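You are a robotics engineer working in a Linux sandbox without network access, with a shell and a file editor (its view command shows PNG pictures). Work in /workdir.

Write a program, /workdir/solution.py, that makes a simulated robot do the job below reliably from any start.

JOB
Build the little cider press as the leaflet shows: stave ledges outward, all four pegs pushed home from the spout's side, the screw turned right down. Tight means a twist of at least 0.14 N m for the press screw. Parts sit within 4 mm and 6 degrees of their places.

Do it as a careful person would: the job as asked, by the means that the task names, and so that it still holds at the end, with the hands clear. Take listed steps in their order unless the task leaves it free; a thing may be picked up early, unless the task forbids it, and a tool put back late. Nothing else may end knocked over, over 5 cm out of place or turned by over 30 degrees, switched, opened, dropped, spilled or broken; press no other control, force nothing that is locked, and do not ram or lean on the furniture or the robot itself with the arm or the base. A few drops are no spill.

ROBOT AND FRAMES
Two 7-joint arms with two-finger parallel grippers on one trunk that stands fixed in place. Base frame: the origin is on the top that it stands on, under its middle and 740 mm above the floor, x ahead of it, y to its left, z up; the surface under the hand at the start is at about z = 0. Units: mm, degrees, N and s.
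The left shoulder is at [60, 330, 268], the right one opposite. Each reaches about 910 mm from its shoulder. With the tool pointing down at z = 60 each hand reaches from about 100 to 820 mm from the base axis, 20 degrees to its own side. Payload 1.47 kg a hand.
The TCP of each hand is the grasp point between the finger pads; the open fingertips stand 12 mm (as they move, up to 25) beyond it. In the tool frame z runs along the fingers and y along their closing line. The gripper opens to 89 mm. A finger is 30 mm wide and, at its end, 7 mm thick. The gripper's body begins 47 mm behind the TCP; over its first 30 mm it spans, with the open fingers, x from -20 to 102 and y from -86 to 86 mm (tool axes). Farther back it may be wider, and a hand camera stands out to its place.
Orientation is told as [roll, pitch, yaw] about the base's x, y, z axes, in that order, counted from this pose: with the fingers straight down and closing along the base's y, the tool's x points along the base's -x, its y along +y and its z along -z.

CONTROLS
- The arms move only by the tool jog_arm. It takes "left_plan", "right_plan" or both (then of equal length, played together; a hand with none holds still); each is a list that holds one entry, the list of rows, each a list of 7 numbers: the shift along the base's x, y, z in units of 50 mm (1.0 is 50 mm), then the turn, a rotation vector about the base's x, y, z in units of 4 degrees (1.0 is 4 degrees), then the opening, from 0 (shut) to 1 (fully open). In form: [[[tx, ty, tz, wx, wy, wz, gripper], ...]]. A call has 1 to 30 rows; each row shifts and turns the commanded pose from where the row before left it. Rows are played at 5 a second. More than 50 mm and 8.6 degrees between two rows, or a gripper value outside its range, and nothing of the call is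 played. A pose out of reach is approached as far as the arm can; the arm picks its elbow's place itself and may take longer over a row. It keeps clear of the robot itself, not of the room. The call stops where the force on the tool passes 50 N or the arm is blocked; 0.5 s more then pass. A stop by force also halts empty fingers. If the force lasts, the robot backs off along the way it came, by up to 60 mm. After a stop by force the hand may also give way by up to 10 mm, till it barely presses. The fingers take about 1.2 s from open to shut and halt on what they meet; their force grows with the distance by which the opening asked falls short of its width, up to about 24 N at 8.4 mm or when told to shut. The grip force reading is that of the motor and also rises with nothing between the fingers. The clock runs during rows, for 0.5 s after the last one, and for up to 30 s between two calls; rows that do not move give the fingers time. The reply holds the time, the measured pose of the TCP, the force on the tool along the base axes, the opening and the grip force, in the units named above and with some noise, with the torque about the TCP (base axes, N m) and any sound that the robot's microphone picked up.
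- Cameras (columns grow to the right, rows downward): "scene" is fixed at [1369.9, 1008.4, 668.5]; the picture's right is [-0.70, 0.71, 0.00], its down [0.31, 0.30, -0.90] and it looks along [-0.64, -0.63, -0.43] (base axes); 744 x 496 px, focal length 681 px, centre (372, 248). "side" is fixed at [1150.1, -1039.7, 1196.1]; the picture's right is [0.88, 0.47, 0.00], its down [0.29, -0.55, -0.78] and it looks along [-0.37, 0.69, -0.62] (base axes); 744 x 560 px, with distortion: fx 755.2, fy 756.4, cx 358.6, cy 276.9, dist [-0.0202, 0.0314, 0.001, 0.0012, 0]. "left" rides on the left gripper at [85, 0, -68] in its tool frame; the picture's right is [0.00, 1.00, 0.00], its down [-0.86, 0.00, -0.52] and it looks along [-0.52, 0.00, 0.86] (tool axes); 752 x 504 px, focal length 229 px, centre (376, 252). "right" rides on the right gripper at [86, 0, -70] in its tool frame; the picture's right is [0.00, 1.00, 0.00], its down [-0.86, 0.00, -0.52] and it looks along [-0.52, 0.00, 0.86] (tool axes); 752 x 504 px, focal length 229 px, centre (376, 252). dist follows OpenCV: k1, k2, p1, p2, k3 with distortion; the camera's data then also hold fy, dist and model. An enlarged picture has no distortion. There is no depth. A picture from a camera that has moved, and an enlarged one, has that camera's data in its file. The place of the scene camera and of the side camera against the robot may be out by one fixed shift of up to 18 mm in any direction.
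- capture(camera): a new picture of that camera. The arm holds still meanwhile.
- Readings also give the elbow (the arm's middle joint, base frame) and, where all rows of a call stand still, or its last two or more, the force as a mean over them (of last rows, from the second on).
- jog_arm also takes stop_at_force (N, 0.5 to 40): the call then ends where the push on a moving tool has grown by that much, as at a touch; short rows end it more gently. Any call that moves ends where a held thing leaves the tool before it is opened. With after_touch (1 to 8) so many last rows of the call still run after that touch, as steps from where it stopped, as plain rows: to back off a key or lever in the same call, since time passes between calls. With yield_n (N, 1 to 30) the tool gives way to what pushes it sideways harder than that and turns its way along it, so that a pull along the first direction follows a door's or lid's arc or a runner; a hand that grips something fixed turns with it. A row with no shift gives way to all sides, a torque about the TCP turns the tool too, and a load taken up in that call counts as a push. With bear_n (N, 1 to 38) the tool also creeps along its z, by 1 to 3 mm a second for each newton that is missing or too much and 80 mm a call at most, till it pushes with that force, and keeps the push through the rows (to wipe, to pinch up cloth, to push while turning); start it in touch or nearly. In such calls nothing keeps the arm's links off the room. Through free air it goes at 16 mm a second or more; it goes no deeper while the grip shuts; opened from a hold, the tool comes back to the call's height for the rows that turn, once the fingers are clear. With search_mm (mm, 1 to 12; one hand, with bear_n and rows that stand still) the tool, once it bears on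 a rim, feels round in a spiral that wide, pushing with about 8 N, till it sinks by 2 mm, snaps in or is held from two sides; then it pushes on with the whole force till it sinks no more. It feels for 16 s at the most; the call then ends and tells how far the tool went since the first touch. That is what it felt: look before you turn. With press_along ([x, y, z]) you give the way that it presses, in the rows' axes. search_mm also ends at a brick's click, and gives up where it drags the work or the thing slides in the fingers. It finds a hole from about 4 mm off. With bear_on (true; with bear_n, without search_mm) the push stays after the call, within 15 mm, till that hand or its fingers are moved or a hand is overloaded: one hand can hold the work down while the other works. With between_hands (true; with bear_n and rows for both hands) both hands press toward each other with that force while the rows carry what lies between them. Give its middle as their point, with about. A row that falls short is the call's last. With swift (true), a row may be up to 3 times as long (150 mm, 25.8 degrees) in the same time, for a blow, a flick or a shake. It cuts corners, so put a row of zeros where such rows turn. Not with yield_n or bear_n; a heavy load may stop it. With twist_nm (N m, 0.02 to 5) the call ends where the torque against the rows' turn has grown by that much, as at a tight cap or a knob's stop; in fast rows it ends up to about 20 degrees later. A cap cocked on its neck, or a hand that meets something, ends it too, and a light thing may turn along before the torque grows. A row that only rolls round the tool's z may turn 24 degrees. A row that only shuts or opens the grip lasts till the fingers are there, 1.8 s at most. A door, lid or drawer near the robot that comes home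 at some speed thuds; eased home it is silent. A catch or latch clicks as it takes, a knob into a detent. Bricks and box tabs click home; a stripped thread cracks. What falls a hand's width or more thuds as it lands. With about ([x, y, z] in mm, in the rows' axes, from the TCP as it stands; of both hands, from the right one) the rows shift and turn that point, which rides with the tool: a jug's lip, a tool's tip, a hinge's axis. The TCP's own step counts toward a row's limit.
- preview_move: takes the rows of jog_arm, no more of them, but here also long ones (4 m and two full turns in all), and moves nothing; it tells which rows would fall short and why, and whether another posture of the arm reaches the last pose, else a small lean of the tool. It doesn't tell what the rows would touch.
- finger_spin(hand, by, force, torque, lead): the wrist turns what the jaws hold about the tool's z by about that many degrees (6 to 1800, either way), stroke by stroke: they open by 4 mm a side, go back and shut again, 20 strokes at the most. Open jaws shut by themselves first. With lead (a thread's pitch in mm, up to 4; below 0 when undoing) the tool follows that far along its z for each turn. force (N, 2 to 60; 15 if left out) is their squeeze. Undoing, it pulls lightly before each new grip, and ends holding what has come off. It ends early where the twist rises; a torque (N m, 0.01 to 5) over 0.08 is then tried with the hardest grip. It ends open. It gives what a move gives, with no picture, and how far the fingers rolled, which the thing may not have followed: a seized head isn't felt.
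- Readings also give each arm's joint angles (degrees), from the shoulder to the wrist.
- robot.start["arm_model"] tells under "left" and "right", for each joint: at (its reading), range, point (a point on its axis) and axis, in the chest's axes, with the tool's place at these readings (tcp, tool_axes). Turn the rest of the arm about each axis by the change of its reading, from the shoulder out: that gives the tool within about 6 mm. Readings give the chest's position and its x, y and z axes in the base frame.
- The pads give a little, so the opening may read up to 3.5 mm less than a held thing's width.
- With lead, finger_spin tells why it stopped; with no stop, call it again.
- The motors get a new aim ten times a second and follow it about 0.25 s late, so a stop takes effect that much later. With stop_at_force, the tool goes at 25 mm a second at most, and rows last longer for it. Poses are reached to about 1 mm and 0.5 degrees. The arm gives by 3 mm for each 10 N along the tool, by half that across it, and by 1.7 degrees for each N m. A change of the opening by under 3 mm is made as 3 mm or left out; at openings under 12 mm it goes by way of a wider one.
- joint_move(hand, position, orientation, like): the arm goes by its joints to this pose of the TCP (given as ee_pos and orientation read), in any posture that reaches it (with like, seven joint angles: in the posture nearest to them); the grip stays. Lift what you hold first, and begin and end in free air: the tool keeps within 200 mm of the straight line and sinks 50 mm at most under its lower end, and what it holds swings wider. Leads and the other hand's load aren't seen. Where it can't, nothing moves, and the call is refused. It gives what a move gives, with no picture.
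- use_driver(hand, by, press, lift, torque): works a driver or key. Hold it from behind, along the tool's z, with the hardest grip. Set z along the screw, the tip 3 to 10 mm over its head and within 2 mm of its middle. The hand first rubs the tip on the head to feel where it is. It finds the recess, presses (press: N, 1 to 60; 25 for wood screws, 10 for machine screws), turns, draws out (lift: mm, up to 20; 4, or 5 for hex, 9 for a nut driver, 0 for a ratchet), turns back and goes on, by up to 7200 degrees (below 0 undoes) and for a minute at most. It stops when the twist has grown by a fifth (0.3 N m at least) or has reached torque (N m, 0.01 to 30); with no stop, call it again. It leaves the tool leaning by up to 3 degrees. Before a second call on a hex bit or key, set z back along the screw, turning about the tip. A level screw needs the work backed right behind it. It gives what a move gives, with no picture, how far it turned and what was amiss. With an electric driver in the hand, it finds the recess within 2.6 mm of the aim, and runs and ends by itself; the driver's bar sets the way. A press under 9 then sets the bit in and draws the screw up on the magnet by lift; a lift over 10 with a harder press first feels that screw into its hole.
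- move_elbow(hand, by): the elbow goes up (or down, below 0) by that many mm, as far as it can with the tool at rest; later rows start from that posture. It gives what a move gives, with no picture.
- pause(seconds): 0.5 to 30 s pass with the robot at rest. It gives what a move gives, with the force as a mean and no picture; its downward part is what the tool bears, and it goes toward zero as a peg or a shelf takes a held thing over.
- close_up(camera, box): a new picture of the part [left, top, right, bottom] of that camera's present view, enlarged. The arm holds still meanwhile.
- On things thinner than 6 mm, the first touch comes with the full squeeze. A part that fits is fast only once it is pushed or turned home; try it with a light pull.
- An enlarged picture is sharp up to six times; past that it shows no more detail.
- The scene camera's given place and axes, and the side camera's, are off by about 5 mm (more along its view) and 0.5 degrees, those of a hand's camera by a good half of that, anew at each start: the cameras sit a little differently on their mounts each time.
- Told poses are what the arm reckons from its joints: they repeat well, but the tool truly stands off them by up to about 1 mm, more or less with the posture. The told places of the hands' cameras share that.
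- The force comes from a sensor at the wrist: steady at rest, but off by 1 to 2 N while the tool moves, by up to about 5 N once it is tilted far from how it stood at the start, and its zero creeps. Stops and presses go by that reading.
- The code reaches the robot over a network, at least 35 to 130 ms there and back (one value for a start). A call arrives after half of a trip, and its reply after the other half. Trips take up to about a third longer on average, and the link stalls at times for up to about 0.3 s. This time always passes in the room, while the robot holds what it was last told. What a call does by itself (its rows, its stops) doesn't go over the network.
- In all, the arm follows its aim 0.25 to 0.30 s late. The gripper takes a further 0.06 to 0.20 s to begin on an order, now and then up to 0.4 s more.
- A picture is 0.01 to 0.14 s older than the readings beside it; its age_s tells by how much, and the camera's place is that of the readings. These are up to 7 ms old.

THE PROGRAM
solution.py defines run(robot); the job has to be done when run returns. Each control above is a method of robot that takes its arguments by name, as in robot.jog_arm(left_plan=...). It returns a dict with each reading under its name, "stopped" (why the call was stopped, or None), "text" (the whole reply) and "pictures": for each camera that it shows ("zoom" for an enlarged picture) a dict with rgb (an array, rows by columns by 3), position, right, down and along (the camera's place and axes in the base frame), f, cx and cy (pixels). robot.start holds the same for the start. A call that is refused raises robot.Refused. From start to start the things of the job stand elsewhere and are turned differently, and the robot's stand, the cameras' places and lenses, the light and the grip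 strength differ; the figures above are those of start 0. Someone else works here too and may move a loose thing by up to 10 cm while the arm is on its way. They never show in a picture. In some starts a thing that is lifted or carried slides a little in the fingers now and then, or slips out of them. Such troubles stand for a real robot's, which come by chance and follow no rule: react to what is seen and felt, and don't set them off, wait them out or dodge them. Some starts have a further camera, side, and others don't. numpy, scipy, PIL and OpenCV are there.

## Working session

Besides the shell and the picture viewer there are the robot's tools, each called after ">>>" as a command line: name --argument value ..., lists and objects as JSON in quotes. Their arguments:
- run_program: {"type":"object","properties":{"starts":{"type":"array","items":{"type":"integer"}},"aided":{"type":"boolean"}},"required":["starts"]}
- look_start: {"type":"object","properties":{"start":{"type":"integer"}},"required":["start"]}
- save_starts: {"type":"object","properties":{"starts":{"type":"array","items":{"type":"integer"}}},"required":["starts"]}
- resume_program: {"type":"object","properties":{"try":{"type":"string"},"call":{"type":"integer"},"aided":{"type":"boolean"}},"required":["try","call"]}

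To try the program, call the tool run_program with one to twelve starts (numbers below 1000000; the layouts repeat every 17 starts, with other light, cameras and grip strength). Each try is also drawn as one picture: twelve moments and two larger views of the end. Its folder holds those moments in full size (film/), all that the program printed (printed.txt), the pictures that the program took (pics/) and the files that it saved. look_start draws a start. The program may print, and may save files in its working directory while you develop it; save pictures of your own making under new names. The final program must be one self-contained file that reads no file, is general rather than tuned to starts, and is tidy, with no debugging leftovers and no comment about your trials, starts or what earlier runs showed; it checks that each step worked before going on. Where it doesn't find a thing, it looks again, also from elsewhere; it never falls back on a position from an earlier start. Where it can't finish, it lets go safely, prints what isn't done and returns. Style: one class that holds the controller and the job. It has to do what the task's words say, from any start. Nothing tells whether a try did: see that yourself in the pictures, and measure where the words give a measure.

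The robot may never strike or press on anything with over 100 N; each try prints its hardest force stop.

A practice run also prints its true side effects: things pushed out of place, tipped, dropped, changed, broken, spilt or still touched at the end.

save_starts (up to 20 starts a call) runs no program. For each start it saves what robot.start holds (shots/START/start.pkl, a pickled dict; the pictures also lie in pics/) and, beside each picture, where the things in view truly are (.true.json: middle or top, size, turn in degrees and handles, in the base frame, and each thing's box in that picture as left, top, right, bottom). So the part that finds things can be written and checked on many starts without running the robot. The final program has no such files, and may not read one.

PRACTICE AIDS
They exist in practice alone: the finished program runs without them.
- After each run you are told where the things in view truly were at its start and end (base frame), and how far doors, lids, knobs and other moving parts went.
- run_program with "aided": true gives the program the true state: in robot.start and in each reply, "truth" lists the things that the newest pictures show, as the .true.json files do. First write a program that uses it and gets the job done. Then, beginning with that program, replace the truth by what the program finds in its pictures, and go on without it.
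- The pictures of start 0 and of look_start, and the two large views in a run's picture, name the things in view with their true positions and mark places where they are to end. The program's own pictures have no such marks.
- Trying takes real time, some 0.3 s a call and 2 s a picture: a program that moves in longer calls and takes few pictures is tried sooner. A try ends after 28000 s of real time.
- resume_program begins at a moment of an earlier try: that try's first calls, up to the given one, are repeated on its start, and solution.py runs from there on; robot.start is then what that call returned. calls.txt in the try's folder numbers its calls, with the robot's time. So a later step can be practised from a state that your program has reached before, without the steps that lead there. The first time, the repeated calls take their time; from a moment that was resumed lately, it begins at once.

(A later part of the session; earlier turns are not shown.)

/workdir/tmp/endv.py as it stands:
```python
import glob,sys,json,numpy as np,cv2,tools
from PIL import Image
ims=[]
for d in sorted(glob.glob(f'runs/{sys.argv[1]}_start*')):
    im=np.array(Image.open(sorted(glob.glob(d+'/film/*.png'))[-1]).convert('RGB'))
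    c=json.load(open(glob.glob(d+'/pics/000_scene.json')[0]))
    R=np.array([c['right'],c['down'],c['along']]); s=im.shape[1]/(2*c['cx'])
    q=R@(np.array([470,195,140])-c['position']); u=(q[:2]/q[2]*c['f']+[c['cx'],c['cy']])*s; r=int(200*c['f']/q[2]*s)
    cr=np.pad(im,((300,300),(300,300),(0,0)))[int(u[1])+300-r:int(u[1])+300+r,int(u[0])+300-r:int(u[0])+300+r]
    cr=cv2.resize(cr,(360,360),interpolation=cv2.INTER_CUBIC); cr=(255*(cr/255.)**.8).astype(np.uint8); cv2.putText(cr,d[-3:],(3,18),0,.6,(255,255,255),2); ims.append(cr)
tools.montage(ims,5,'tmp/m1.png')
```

>>> run_program --starts '[223,224,225,226,227,228,229,230,231,232]'

```text
start 223: the program ran to its end; ended at 1431 s after 769 calls; force stops 0; side effects: none; picture: runs/045_start223/film.png
truly, at the start (base frame, mm): press bed middle [507.0, 182.0, 36.0], turned 85.0 degrees; basket stave middle [602.0, -241.0, 58.0], turned -4.0 degrees; basket stave middle [606.0, -191.0, 58.0], turned -4.0 degrees; basket stave middle [609.0, -141.0, 58.0], turned -4.0 degrees; basket stave middle [612.0, -91.0, 58.0], turned -4.0 degrees; basket stave middle [616.0, -41.0, 58.0], turned -4.0 degrees; basket stave middle [530.0, -236.0, 58.0], turned -4.0 degrees; basket stave middle [534.0, -186.0, 58.0], turned -4.0 degrees; basket stave middle [537.0, -136.0, 58.0], turned -4.0 degrees; basket stave middle [540.0, -87.0, 58.0], turned -4.0 degrees; basket stave middle [544.0, -37.0, 58.0], turned -4.0 degrees; iron hoop middle [426.0, -184.0, 18.0], turned 86.0 degrees; pressing plate middle [473.0, 467.0, 62.0], turned 1.0 degrees; oak upright middle [312.0, 432.0, 101.0], turned 179.0 degrees; oak upright middle [311.0, 520.0, 101.0], turned -130.0 degrees; dark peg middle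 [599.0, 418.0, 22.0], turned 92.0 degrees
truly, at the end (base frame, mm): press bed middle [507.0, 182.0, 36.0], turned 85.0 degrees; basket stave middle [448.0, 203.0, 102.0], turned 157.0 degrees; basket stave middle [462.0, 143.0, 102.0], turned -131.0 degrees; basket stave middle [491.0, 131.0, 102.0], turned -95.0 degrees; basket stave middle [546.0, 194.0, 102.0], turned 13.0 degrees; basket stave middle [500.0, 234.0, 102.0], turned 85.0 degrees; basket stave middle [445.0, 171.0, 102.0], turned -166.0 degrees; basket stave middle [522.0, 139.0, 102.0], turned -59.0 degrees; basket stave middle [543.0, 163.0, 102.0], turned -23.0 degrees; basket stave middle [529.0, 222.0, 102.0], turned 49.0 degrees; basket stave middle [469.0, 228.0, 102.0], turned 121.0 degrees; iron hoop middle [496.0, 183.0, 142.0], turned 85.0 degrees; pressing plate middle [496.0, 183.0, 120.0], turned 47.0 degrees; oak upright middle [506.0, 300.0, 123.0], turned -95.0 degrees; oak upright middle [485.0, 65.0, 123.0], turned 85.0 degrees; dark peg middle [514.0, 299.0, 210.0], turned 85.0 degrees
The press is built.

start 224: the program ran to its end; ended at 1496 s after 831 calls; force stops 0; side effects: none; picture: runs/045_start224/film.png
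truly, at the start (base frame, mm): press bed middle [493.0, 204.0, 36.0], turned 173.0 degrees; basket stave middle [626.0, -187.0, 58.0], turned 7.0 degrees; basket stave middle [620.0, -137.0, 58.0], turned 7.0 degrees; basket stave middle [614.0, -87.0, 58.0], turned 7.0 degrees; basket stave middle [608.0, -38.0, 58.0], turned 7.0 degrees; basket stave middle [602.0, 12.0, 58.0], turned 7.0 degrees; basket stave middle [555.0, -195.0, 58.0], turned 7.0 degrees; basket stave middle [548.0, -146.0, 58.0], turned 7.0 degrees; basket stave middle [542.0, -96.0, 58.0], turned 7.0 degrees; basket stave middle [536.0, -47.0, 58.0], turned 7.0 degrees; basket stave middle [530.0, 3.0, 58.0], turned 7.0 degrees; iron hoop middle [442.0, -164.0, 18.0], turned 97.0 degrees; pressing plate middle [474.0, 428.0, 62.0], turned 77.0 degrees; oak upright middle [387.0, 408.0, 112.0], turned 93.0 degrees; oak upright middle [285.0, 444.0, 101.0], turned -134.0 degrees; dark peg middle [631.0, 382.0, 15.0], turned -24.0 degrees
truly, at the end (base frame, mm): press bed middle [493.0, 204.0, 36.0], turned 173.0 degrees; basket stave middle [440.0, 199.0, 102.0], turned 173.0 degrees; basket stave middle [469.0, 146.0, 102.0], turned -115.0 degrees; basket stave middle [501.0, 142.0, 102.0], turned -79.0 degrees; basket stave middle [513.0, 240.0, 102.0], turned 65.0 degrees; basket stave middle [537.0, 218.0, 102.0], turned 29.0 degrees; basket stave middle [446.0, 168.0, 102.0], turned -151.0 degrees; basket stave middle [543.0, 186.0, 102.0], turned -7.0 degrees; basket stave middle [529.0, 157.0, 102.0], turned -43.0 degrees; basket stave middle [482.0, 243.0, 102.0], turned 101.0 degrees; basket stave middle [454.0, 228.0, 102.0], turned 137.0 degrees; iron hoop middle [491.0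, 193.0, 142.0], turned 173.0 degrees; pressing plate middle [491.0, 192.0, 120.0], turned 47.0 degrees; oak upright middle [609.0, 178.0, 123.0], turned -7.0 degrees; oak upright middle [374.0, 207.0, 123.0], turned 173.0 degrees; dark peg middle [375.0, 215.0, 210.0], turned -7.0 degrees
The press is built.

start 225: the program ran to its end; ended at 1417 s after 796 calls; force stops 0; side effects: none; picture: runs/045_start225/film.png
truly, at the start (base frame, mm): press bed middle [463.0, 197.0, 36.0], turned 85.0 degrees; basket stave middle [615.0, -243.0, 58.0], turned -4.0 degrees; basket stave middle [619.0, -193.0, 58.0], turned -4.0 degrees; basket stave middle [623.0, -143.0, 58.0], turned -4.0 degrees; basket stave middle [627.0, -93.0, 58.0], turned -4.0 degrees; basket stave middle [631.0, -43.0, 58.0], turned -4.0 degrees; basket stave middle [543.0, -237.0, 58.0], turned -4.0 degrees; basket stave middle [547.0, -187.0, 58.0], turned -4.0 degrees; basket stave middle [551.0, -138.0, 58.0], turned -4.0 degrees; basket stave middle [555.0, -88.0, 58.0], turned -4.0 degrees; basket stave middle [559.0, -38.0, 58.0], turned -4.0 degrees; iron hoop middle [426.0, -205.0, 18.0], turned 67.0 degrees; pressing plate middle [469.0, 455.0, 62.0], turned 81.0 degrees; oak upright middle [313.0, 339.0, 101.0], turned 95.0 degrees; oak upright middle [454.0, 524.0, 44.0], turned -53.0 degrees; dark peg middle [678.0, 414.0, 6.0], turned 168.0 degrees
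truly, at the end (base frame, mm): press bed middle [463.0, 197.0, 36.0], turned 85.0 degrees; basket stave middle [404.0, 218.0, 102.0], turned 157.0 degrees; basket stave middle [417.0, 158.0, 102.0], turned -131.0 degrees; basket stave middle [401.0, 186.0, 102.0], turned -167.0 degrees; basket stave middle [500.0, 178.0, 102.0], turned -23.0 degrees; basket stave middle [486.0, 236.0, 102.0], turned 49.0 degrees; basket stave middle [478.0, 153.0, 102.0], turned -59.0 degrees; basket stave middle [447.0, 146.0, 102.0], turned -95.0 degrees; basket stave middle [502.0, 209.0, 102.0], turned 13.0 degrees; basket stave middle [456.0, 249.0, 102.0], turned 85.0 degrees; basket stave middle [425.0, 242.0, 102.0], turned 121.0 degrees; iron hoop middle [451.0, 197.0, 142.0], turned -95.0 degrees; pressing plate middle [452.0, 197.0, 120.0], turned -9.0 degrees; oak upright middle [441.0, 80.0, 123.0], turned 85.0 degrees; oak upright middle [462.0, 315.0, 123.0], turned 84.0 degrees; dark peg middle [450.0, 79.0, 210.0], turned -95.0 degrees
The press is built.

start 226: the program ran to its end; ended at 1640 s after 904 calls; force stops 0; side effects: none; picture: runs/045_start226/film.png
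truly, at the start (base frame, mm): press bed middle [465.0, 195.0, 36.0], turned 85.0 degrees; basket stave middle [603.0, -246.0, 58.0], turned -7.0 degrees; basket stave middle [609.0, -196.0, 58.0], turned -7.0 degrees; basket stave middle [614.0, -147.0, 58.0], turned -7.0 degrees; basket stave middle [620.0, -97.0, 58.0], turned -7.0 degrees; basket stave middle [626.0, -47.0, 58.0], turned -7.0 degrees; basket stave middle [531.0, -238.0, 58.0], turned -7.0 degrees; basket stave middle [537.0, -188.0, 58.0], turned -7.0 degrees; basket stave middle [543.0, -139.0, 58.0], turned -7.0 degrees; basket stave middle [548.0, -89.0, 58.0], turned -7.0 degrees; basket stave middle [554.0, -39.0, 58.0], turned -7.0 degrees; iron hoop middle [429.0, -181.0, 18.0], turned 83.0 degrees; pressing plate middle [480.0, 474.0, 62.0], turned -17.0 degrees; oak upright middle [297.0, 519.0, 101.0], turned -86.0 degrees; oak upright middle [329.0, 414.0, 101.0], turned -48.0 degrees; dark peg middle [680.0, 399.0, 6.0], turned -111.0 degrees
truly, at the end (base frame, mm): press bed middle [465.0, 195.0, 36.0], turned 85.0 degrees; basket stave middle [406.0, 217.0, 102.0], turned 156.0 degrees; basket stave middle [419.0, 157.0, 102.0], turned -131.0 degrees; basket stave middle [403.0, 185.0, 102.0], turned -167.0 degrees; basket stave middle [448.0, 144.0, 102.0], turned -95.0 degrees; basket stave middle [488.0, 235.0, 102.0], turned 49.0 degrees; basket stave middle [480.0, 151.0, 102.0], turned -60.0 degrees; basket stave middle [501.0, 176.0, 102.0], turned -23.0 degrees; basket stave middle [504.0, 207.0, 102.0], turned 13.0 degrees; basket stave middle [459.0, 248.0, 102.0], turned 85.0 degrees; basket stave middle [427.0, 241.0, 102.0], turned 120.0 degrees; iron hoop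 middle [454.0, 196.0, 142.0], turned 85.0 degrees; pressing plate middle [454.0, 197.0, 120.0], turned -38.0 degrees; oak upright middle [442.0, 79.0, 123.0], turned 85.0 degrees; oak upright middle [465.0, 314.0, 123.0], turned -95.0 degrees; dark peg middle [450.0, 78.0, 210.0], turned -102.0 degrees
The press is built.

start 227: the program ran to its end; ended at 1421 s after 782 calls; force stops 0; side effects: none; picture: runs/045_start227/film.png
truly, at the start (base frame, mm): press bed middle [475.0, 188.0, 36.0], turned 90.0 degrees; basket stave middle [615.0, -228.0, 58.0], turned 5.0 degrees; basket stave middle [611.0, -178.0, 58.0], turned 5.0 degrees; basket stave middle [607.0, -128.0, 58.0], turned 5.0 degrees; basket stave middle [603.0, -78.0, 58.0], turned 5.0 degrees; basket stave middle [599.0, -28.0, 58.0], turned 5.0 degrees; basket stave middle [543.0, -234.0, 58.0], turned 5.0 degrees; basket stave middle [539.0, -184.0, 58.0], turned 5.0 degrees; basket stave middle [535.0, -134.0, 58.0], turned 5.0 degrees; basket stave middle [531.0, -84.0, 58.0], turned 5.0 degrees; basket stave middle [527.0, -34.0, 58.0], turned 5.0 degrees; iron hoop middle [432.0, -197.0, 18.0], turned 95.0 degrees; pressing plate middle [482.0, 456.0, 62.0], turned 88.0 degrees; oak upright middle [415.0, 367.0, 24.0], turned -77.0 degrees; oak upright middle [289.0, 389.0, 101.0], turned 138.0 degrees; dark peg middle [579.0, 393.0, 22.0], turned 88.0 degrees
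truly, at the end (base frame, mm): press bed middle [475.0, 188.0, 36.0], turned 90.0 degrees; basket stave middle [414.0, 204.0, 102.0], turned 162.0 degrees; basket stave middle [433.0, 146.0, 102.0], turned -126.0 degrees; basket stave middle [414.0, 171.0, 102.0], turned -162.0 degrees; basket stave middle [512.0, 172.0, 102.0], turned -18.0 degrees; basket stave middle [494.0, 230.0, 102.0], turned 54.0 degrees; basket stave middle [494.0, 146.0, 102.0], turned -54.0 degrees; basket stave middle [463.0, 136.0, 102.0], turned -90.0 degrees; basket stave middle [433.0, 230.0, 102.0], turned 126.0 degrees; basket stave middle [512.0, 203.0, 102.0], turned 18.0 degrees; basket stave middle [463.0, 240.0, 102.0], turned 90.0 degrees; iron hoop middle [464.0, 188.0, 142.0], turned -90.0 degrees; pressing plate middle [463.0, 188.0, 120.0], turned 23.0 degrees; oak upright middle [464.0, 70.0, 123.0], turned 90.0 degrees; oak upright middle [463.0, 306.0, 123.0], turned 90.0 degrees; dark peg middle [471.0, 307.0, 210.0], turned 90.0 degrees
The press is built.

start 228: the program ran to its end; ended at 1461 s after 831 calls; force stops 0; side effects: none; picture: runs/045_start228/film.png
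truly, at the start (base frame, mm): press bed middle [445.0, 173.0, 36.0], turned 90.0 degrees; basket stave middle [609.0, -244.0, 58.0], turned -5.0 degrees; basket stave middle [613.0, -194.0, 58.0], turned -5.0 degrees; basket stave middle [617.0, -144.0, 58.0], turned -5.0 degrees; basket stave middle [621.0, -95.0, 58.0], turned -5.0 degrees; basket stave middle [625.0, -45.0, 58.0], turned -5.0 degrees; basket stave middle [537.0, -238.0, 58.0], turned -5.0 degrees; basket stave middle [541.0, -188.0, 58.0], turned -5.0 degrees; basket stave middle [545.0, -138.0, 58.0], turned -5.0 degrees; basket stave middle [549.0, -89.0, 58.0], turned -5.0 degrees; basket stave middle [553.0, -39.0, 58.0], turned -5.0 degrees; iron hoop middle [433.0, -184.0, 18.0], turned 85.0 degrees; pressing plate middle [474.0, 499.0, 62.0], turned -18.0 degrees; oak upright middle [324.0, 421.0, 101.0], turned -128.0 degrees; oak upright middle [291.0, 531.0, 101.0], turned -54.0 degrees; dark peg middle [679.0, 389.0, 10.0], turned -87.0 degrees
truly, at the end (base frame, mm): press bed middle [445.0, 173.0, 36.0], turned 90.0 degrees; basket stave middle [384.0, 189.0, 102.0], turned 162.0 degrees; basket stave middle [403.0, 131.0, 102.0], turned -126.0 degrees; basket stave middle [384.0, 157.0, 102.0], turned -162.0 degrees; basket stave middle [482.0, 158.0, 102.0], turned -18.0 degrees; basket stave middle [482.0, 190.0, 102.0], turned 18.0 degrees; basket stave middle [464.0, 132.0, 102.0], turned -54.0 degrees; basket stave middle [434.0, 121.0, 102.0], turned -90.0 degrees; basket stave middle [433.0, 226.0, 102.0], turned 90.0 degrees; basket stave middle [403.0, 215.0, 102.0], turned 126.0 degrees; basket stave middle [464.0, 216.0, 102.0], turned 55.0 degrees; iron hoop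 middle [434.0, 173.0, 142.0], turned -90.0 degrees; pressing plate middle [434.0, 173.0, 120.0], turned 77.0 degrees; oak upright middle [433.0, 291.0, 123.0], turned -90.0 degrees; oak upright middle [434.0, 55.0, 123.0], turned 90.0 degrees; dark peg middle [443.0, 55.0, 210.0], turned 92.0 degrees
The press is built.

start 229: the program ran to its end; ended at 1503 s after 831 calls; force stops 0; side effects: none; picture: runs/045_start229/film.png
truly, at the start (base frame, mm): press bed middle [487.0, 198.0, 36.0], turned 89.0 degrees; basket stave middle [611.0, -234.0, 58.0], turned -1.0 degrees; basket stave middle [612.0, -184.0, 58.0], turned -1.0 degrees; basket stave middle [613.0, -134.0, 58.0], turned -1.0 degrees; basket stave middle [614.0, -84.0, 58.0], turned -1.0 degrees; basket stave middle [614.0, -34.0, 58.0], turned -1.0 degrees; basket stave middle [539.0, -233.0, 58.0], turned -1.0 degrees; basket stave middle [540.0, -183.0, 58.0], turned -1.0 degrees; basket stave middle [541.0, -133.0, 58.0], turned -1.0 degrees; basket stave middle [542.0, -83.0, 58.0], turned -1.0 degrees; basket stave middle [542.0, -33.0, 58.0], turned -1.0 degrees; iron hoop middle [432.0, -187.0, 18.0], turned 89.0 degrees; pressing plate middle [485.0, 455.0, 62.0], turned 90.0 degrees; oak upright middle [328.0, 560.0, 101.0], turned 134.0 degrees; oak upright middle [439.0, 563.0, 25.0], turned -113.0 degrees; dark peg middle [584.0, 395.0, 22.0], turned 90.0 degrees
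truly, at the end (base frame, mm): press bed middle [487.0, 198.0, 36.0], turned 89.0 degrees; basket stave middle [427.0, 215.0, 102.0], turned 161.0 degrees; basket stave middle [444.0, 157.0, 102.0], turned -127.0 degrees; basket stave middle [474.0, 146.0, 102.0], turned -91.0 degrees; basket stave middle [525.0, 213.0, 102.0], turned 17.0 degrees; basket stave middle [524.0, 181.0, 102.0], turned -19.0 degrees; basket stave middle [426.0, 183.0, 102.0], turned -163.0 degrees; basket stave middle [505.0, 156.0, 102.0], turned -55.0 degrees; basket stave middle [477.0, 250.0, 102.0], turned 89.0 degrees; basket stave middle [507.0, 239.0, 102.0], turned 53.0 degrees; basket stave middle [446.0, 241.0, 102.0], turned 125.0 degrees; iron hoop middle [476.0, 199.0, 142.0], turned -91.0 degrees; pressing plate middle [476.0, 198.0, 120.0], turned 138.0 degrees; oak upright middle [473.0, 80.0, 123.0], turned -91.0 degrees; oak upright middle [478.0, 316.0, 123.0], turned 89.0 degrees; dark peg middle [486.0, 316.0, 210.0], turned 89.0 degrees
The press is built.

start 230: the program ran to its end; ended at 1445 s after 815 calls; force stops 0; side effects: none; picture: runs/045_start230/film.png
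truly, at the start (base frame, mm): press bed middle [498.0, 198.0, 36.0], turned 90.0 degrees; basket stave middle [618.0, -243.0, 58.0], turned 5.0 degrees; basket stave middle [614.0, -193.0, 58.0], turned 5.0 degrees; basket stave middle [609.0, -143.0, 58.0], turned 5.0 degrees; basket stave middle [605.0, -93.0, 58.0], turned 5.0 degrees; basket stave middle [601.0, -44.0, 58.0], turned 5.0 degrees; basket stave middle [546.0, -249.0, 58.0], turned 5.0 degrees; basket stave middle [542.0, -199.0, 58.0], turned 5.0 degrees; basket stave middle [538.0, -150.0, 58.0], turned 5.0 degrees; basket stave middle [533.0, -100.0, 58.0], turned 5.0 degrees; basket stave middle [529.0, -50.0, 58.0], turned 5.0 degrees; iron hoop middle [435.0, -214.0, 18.0], turned 95.0 degrees; pressing plate middle [498.0, 463.0, 62.0], turned 90.0 degrees; oak upright middle [342.0, 384.0, 21.0], turned -153.0 degrees; oak upright middle [303.0, 525.0, 101.0], turned 101.0 degrees; dark peg middle [629.0, 380.0, 15.0], turned -143.0 degrees
truly, at the end (base frame, mm): press bed middle [498.0, 198.0, 36.0], turned 90.0 degrees; basket stave middle [438.0, 214.0, 102.0], turned 162.0 degrees; basket stave middle [456.0, 156.0, 102.0], turned -126.0 degrees; basket stave middle [487.0, 146.0, 102.0], turned -90.0 degrees; basket stave middle [536.0, 214.0, 102.0], turned 18.0 degrees; basket stave middle [536.0, 182.0, 102.0], turned -18.0 degrees; basket stave middle [438.0, 182.0, 102.0], turned -162.0 degrees; basket stave middle [517.0, 156.0, 102.0], turned -54.0 degrees; basket stave middle [487.0, 250.0, 102.0], turned 90.0 degrees; basket stave middle [518.0, 239.0, 102.0], turned 54.0 degrees; basket stave middle [457.0, 240.0, 102.0], turned 126.0 degrees; iron hoop middle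 [486.0, 198.0, 142.0], turned -90.0 degrees; pressing plate middle [486.0, 197.0, 120.0], turned 50.0 degrees; oak upright middle [487.0, 316.0, 123.0], turned -90.0 degrees; oak upright middle [487.0, 80.0, 123.0], turned -90.0 degrees; dark peg middle [495.0, 316.0, 210.0], turned -90.0 degrees
The press is built.

start 231: the program ran to its end; ended at 1491 s after 844 calls; force stops 0; side effects: none; picture: runs/045_start231/film.png
truly, at the start (base frame, mm): press bed middle [487.0, 182.0, 36.0], turned 90.0 degrees; basket stave middle [602.0, -242.0, 58.0], turned -6.0 degrees; basket stave middle [607.0, -193.0, 58.0], turned -6.0 degrees; basket stave middle [612.0, -143.0, 58.0], turned -6.0 degrees; basket stave middle [617.0, -93.0, 58.0], turned -6.0 degrees; basket stave middle [623.0, -43.0, 58.0], turned -6.0 degrees; basket stave middle [530.0, -235.0, 58.0], turned -6.0 degrees; basket stave middle [536.0, -185.0, 58.0], turned -6.0 degrees; basket stave middle [541.0, -135.0, 58.0], turned -6.0 degrees; basket stave middle [546.0, -86.0, 58.0], turned -6.0 degrees; basket stave middle [551.0, -36.0, 58.0], turned -6.0 degrees; iron hoop middle [428.0, -179.0, 18.0], turned 84.0 degrees; pressing plate middle [485.0, 455.0, 62.0], turned 90.0 degrees; oak upright middle [320.0, 440.0, 101.0], turned -152.0 degrees; oak upright middle [314.0, 570.0, 101.0], turned 144.0 degrees; dark peg middle [661.0, 378.0, 13.0], turned -119.0 degrees
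truly, at the end (base frame, mm): press bed middle [487.0, 182.0, 36.0], turned 90.0 degrees; basket stave middle [427.0, 198.0, 102.0], turned 162.0 degrees; basket stave middle [445.0, 140.0, 102.0], turned -126.0 degrees; basket stave middle [426.0, 165.0, 102.0], turned -162.0 degrees; basket stave middle [445.0, 223.0, 102.0], turned 126.0 degrees; basket stave middle [525.0, 198.0, 102.0], turned 18.0 degrees; basket stave middle [506.0, 140.0, 102.0], turned -54.0 degrees; basket stave middle [476.0, 130.0, 102.0], turned -90.0 degrees; basket stave middle [526.0, 166.0, 102.0], turned -18.0 degrees; basket stave middle [506.0, 224.0, 102.0], turned 54.0 degrees; basket stave middle [476.0, 233.0, 102.0], turned 90.0 degrees; iron hoop middle [476.0, 181.0, 142.0], turned 90.0 degrees; pressing plate middle [477.0, 182.0, 120.0], turned 62.0 degrees; oak upright middle [475.0, 299.0, 123.0], turned -90.0 degrees; oak upright middle [476.0, 64.0, 123.0], turned 90.0 degrees; dark peg middle [485.0, 63.0, 210.0], turned 91.0 degrees
Setback: the fingers did not close on the peg.
The press is built.

start 232: the program ran to its end; ended at 1507 s after 724 calls; force stops 0; side effects: none; picture: runs/045_start232/film.png
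truly, at the start (base frame, mm): press bed middle [502.0, 182.0, 36.0], turned 92.0 degrees; basket stave middle [597.0, -231.0, 58.0], turned -2.0 degrees; basket stave middle [598.0, -181.0, 58.0], turned -2.0 degrees; basket stave middle [600.0, -131.0, 58.0], turned -2.0 degrees; basket stave middle [601.0, -81.0, 58.0], turned -2.0 degrees; basket stave middle [603.0, -31.0, 58.0], turned -2.0 degrees; basket stave middle [525.0, -229.0, 58.0], turned -2.0 degrees; basket stave middle [526.0, -179.0, 58.0], turned -2.0 degrees; basket stave middle [528.0, -129.0, 58.0], turned -2.0 degrees; basket stave middle [529.0, -79.0, 58.0], turned -2.0 degrees; basket stave middle [531.0, -29.0, 58.0], turned -2.0 degrees; iron hoop middle [418.0, -181.0, 18.0], turned 88.0 degrees; pressing plate middle [453.0, 406.0, 62.0], turned -72.0 degrees; oak upright middle [304.0, 418.0, 101.0], turned -31.0 degrees; oak upright middle [237.0, 591.0, 18.0], turned -151.0 degrees; dark peg middle [583.0, 395.0, 22.0], turned 90.0 degrees
truly, at the end (base frame, mm): press bed middle [502.0, 182.0, 36.0], turned 92.0 degrees; basket stave middle [441.0, 196.0, 102.0], turned 165.0 degrees; basket stave middle [454.0, 37.0, 11.0], turned 56.0 degrees; basket stave middle [442.0, 164.0, 102.0], turned -159.0 degrees; basket stave middle [523.0, 141.0, 102.0], turned -52.0 degrees; basket stave middle [519.0, 225.0, 102.0], turned 57.0 degrees; basket stave middle [462.0, 138.0, 102.0], turned -124.0 degrees; basket stave middle [493.0, 130.0, 102.0], turned -88.0 degrees; basket stave middle [541.0, 168.0, 102.0], turned -16.0 degrees; basket stave middle [539.0, 200.0, 102.0], turned 20.0 degrees; basket stave middle [489.0, 233.0, 102.0], turned 92.0 degrees; iron hoop middle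 [418.0, -181.0, 18.0], turned 88.0 degrees; pressing plate middle [453.0, 406.0, 62.0], turned -72.0 degrees; oak upright middle [304.0, 418.0, 101.0], turned -31.0 degrees; oak upright middle [237.0, 591.0, 18.0], turned -151.0 degrees; dark peg middle [583.0, 395.0, 22.0], turned 90.0 degrees
Setback: the stave slipped out of the right hand.
Setback: the stave slipped out of the left hand.
solution.py:1805: UserWarning: Gimbal lock detected. Setting third angle to zero since it is not possible to uniquely determine all angles.
  self.travel(arm, peek @ holding(seat.clear), holding(seat.clear), holding(seat.short))
Setback: the stave cannot be gripped where it was.
Setback: the stave cannot be gripped where it was.
Setback: the stave cannot be gripped where it was.
Setback: a stave was not found.
Setback: a stave was not found.
Not done: staves, hoop, pressing plate, uprights, lower pegs, crossbeam, upper pegs, screw.
```

```bash
cd /workdir && grep -l leant runs/045*/*.txt | head; timeout 300 ./p tmp/endv.py 045; cat runs/045_start232/printed.txt; ls runs/045_start232; ls runs/045_start232/film
```

```text
Setback: the stave slipped out of the right hand.
Setback: the stave slipped out of the left hand.
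solution.py:1805: UserWarning: Gimbal lock detected. Setting third angle to zero since it is not possible to uniquely determine all angles.
  self.travel(arm, peek @ holding(seat.clear), holding(seat.clear), holding(seat.short))
Setback: the stave cannot be gripped where it was.
Setback: the stave cannot be gripped where it was.
Setback: the stave cannot be gripped where it was.
Setback: a stave was not found.
Setback: a stave was not found.
Not done: staves, hoop, pressing plate, uprights, lower pegs, crossbeam, upper pegs, screw.
calls.txt
film
film.png
pics
printed.txt
solution.py
00_0s.png
01_37s.png
02_82s.png
03_128s.png
04_213s.png
05_306s.png
06_486s.png
07_671s.png
08_931s.png
09_1119s.png
10_1342s.png
11_1507s.png
```

View /workdir/tmp/m1.png

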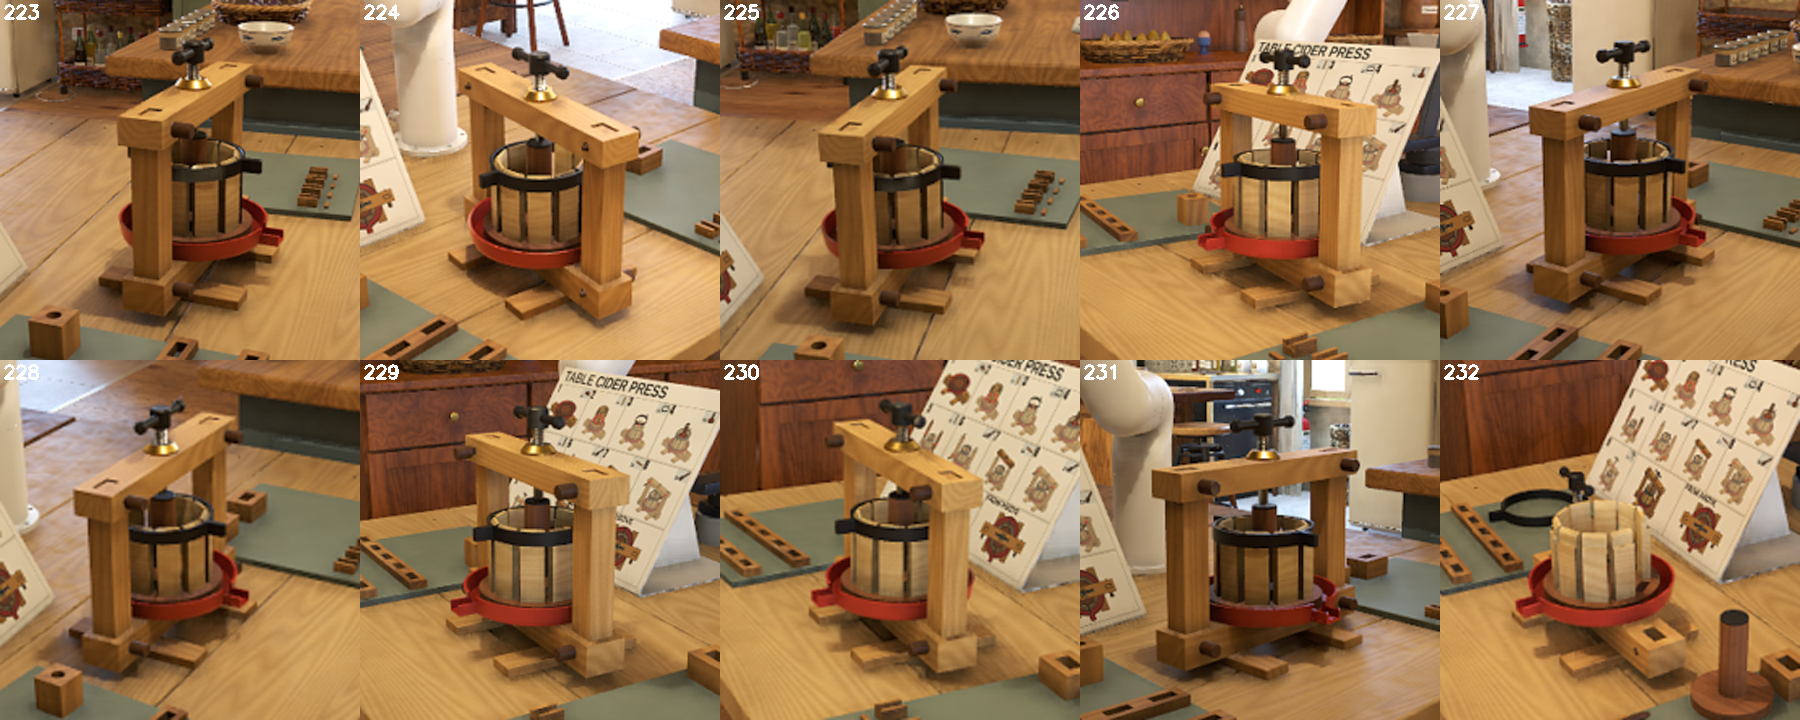

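View /workdir/runs/045_start232/film.png

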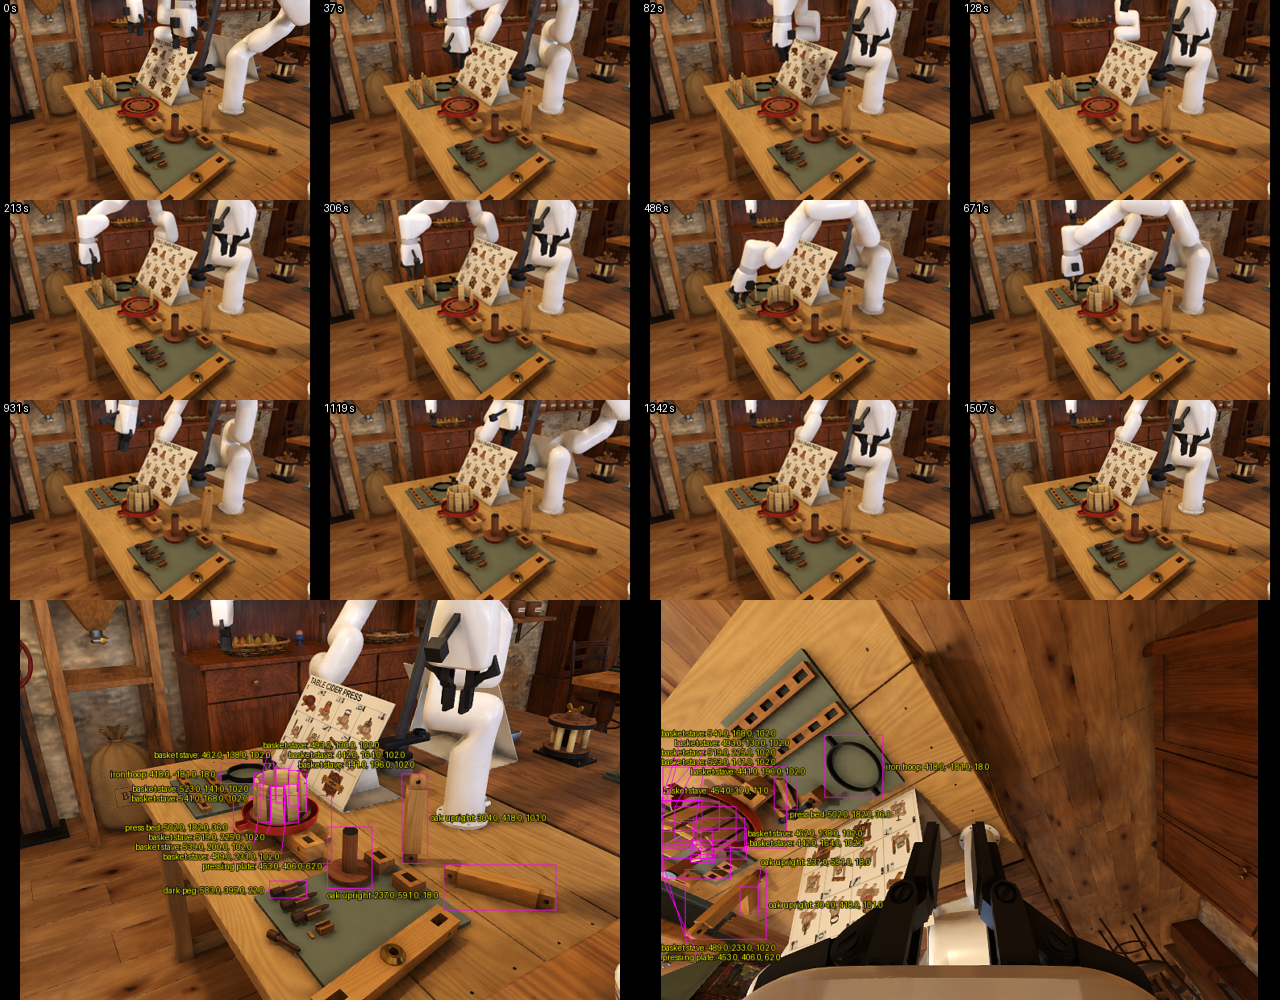

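```bash
cd /workdir && cat tmp/pv.py; wc -l runs/045_start232/calls.txt; ls runs/045_start232/pics | wc -l; sed -n 1,5p runs/045_start232/calls.txt | cut -c1-200; grep -n "" runs/045_start232/calls.txt | sed -n 150,260p | cut -c1-110
```

```text
import sys,glob,numpy as np,cv2,tools
from PIL import Image
d=glob.glob('runs/'+sys.argv[1])[0]; ims=[]
for n in sys.argv[2:]:
    im=np.array(Image.open(glob.glob(f'{d}/pics/{int(n):03d}_zoom.png')[0]).convert('RGB')); im=cv2.resize((255*(im/255.)**.75).astype(np.uint8),(451,302),interpolation=cv2.INTER_AREA); cv2.putText(im,n,(4,18),0,.6,(255,255,255),2); ims.append(im)
tools.montage(ims,4,'tmp/m1.png')
723 runs/045_start232/calls.txt
562
1 1.2 s jog_arm
2 2.4 s jog_arm
3 6.2 s joint_move
4 7.4 s jog_arm
5 11.5 s joint_move
150:150 224.9 s jog_arm
151:151 227.8 s joint_move
152:152 229.6 s jog_arm
153:153 231.3 s joint_move
154:154 232.5 s jog_arm
155:155 232.6 s close_up
156:156 233.8 s jog_arm
157:157 233.8 s close_up
158:158 235.1 s jog_arm
159:159 235.1 s close_up
160:160 236.3 s jog_arm
161:161 236.4 s close_up
162:162 237.6 s jog_arm
163:163 237.7 s close_up
164:164 260.6 s joint_move
165:165 262.2 s jog_arm
166:166 262.2 s close_up
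167:167 264.1 s jog_arm
168:168 264.1 s close_up
169:169 265.8 s jog_arm
170:170 268.8 s jog_arm
171:171 270.4 s jog_arm
172:172 272.2 s jog_arm
173:173 274.8 s jog_arm
174:174 278.1 s jog_arm
175:175 282.0 s joint_move
176:176 283.2 s jog_arm
177:177 283.3 s close_up
178:178 283.5 s close_up
179:179 283.6 s close_up
180:180 288.5 s jog_arm
181:181 288.6 s close_up
182:182 290.1 s jog_arm
183:183 294.1 s jog_arm
184:184 295.6 s jog_arm
185:185 297.6 s jog_arm
186:186 297.7 s close_up
187:187 297.8 s close_up
188:188 303.1 s joint_move
189:189 304.3 s jog_arm
190:190 304.4 s close_up
191:191 306.2 s jog_arm
192:192 306.2 s close_up
193:193 307.9 s jog_arm
194:194 310.7 s jog_arm
195:195 312.3 s jog_arm
196:196 314.1 s jog_arm
197:197 316.7 s jog_arm
198:198 320.2 s jog_arm
199:199 324.6 s joint_move
200:200 325.8 s jog_arm
201:201 325.9 s close_up
202:202 326.1 s close_up
203:203 326.2 s close_up
204:204 331.1 s jog_arm
205:205 331.2 s close_up
206:206 332.7 s jog_arm
207:207 336.6 s jog_arm
208:208 337.9 s jog_arm
209:209 339.9 s jog_arm
210:210 340.0 s close_up
211:211 340.1 s close_up
212:212 345.9 s joint_move
213:213 347.1 s jog_arm
214:214 347.2 s close_up
215:215 349.0 s jog_arm
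216:216 349.1 s close_up
217:217 350.7 s jog_arm
218:218 353.5 s jog_arm
219:219 355.1 s jog_arm
220:220 356.9 s jog_arm
221:221 359.5 s jog_arm
222:222 363.0 s jog_arm
223:223 366.0 s joint_move
224:224 367.2 s jog_arm
225:225 367.3 s close_up
226:226 367.4 s close_up
227:227 367.5 s close_up
228:228 372.5 s jog_arm
229:229 372.6 s close_up
230:230 373.9 s jog_arm
231:231 377.9 s jog_arm
232:232 379.3 s jog_arm
233:233 381.3 s jog_arm
234:234 381.4 s close_up
235:235 381.5 s close_up
236:236 386.0 s joint_move
237:237 387.2 s jog_arm
238:238 387.3 s close_up
239:239 389.1 s jog_arm
240:240 389.2 s close_up
241:241 390.9 s jog_arm
242:242 393.9 s jog_arm
243:243 395.5 s jog_arm
244:244 397.3 s jog_arm
245:245 399.9 s jog_arm
246:246 403.3 s jog_arm
247:247 405.4 s joint_move
248:248 406.6 s jog_arm
249:249 406.7 s close_up
250:250 406.9 s close_up
251:251 407.0 s close_up
252:252 411.7 s jog_arm
253:253 411.8 s close_up
254:254 413.3 s jog_arm
255:255 417.3 s jog_arm
256:256 418.6 s jog_arm
257:257 420.6 s jog_arm
258:258 420.7 s close_up
259:259 420.8 s close_up
260:260 426.0 s joint_move
```

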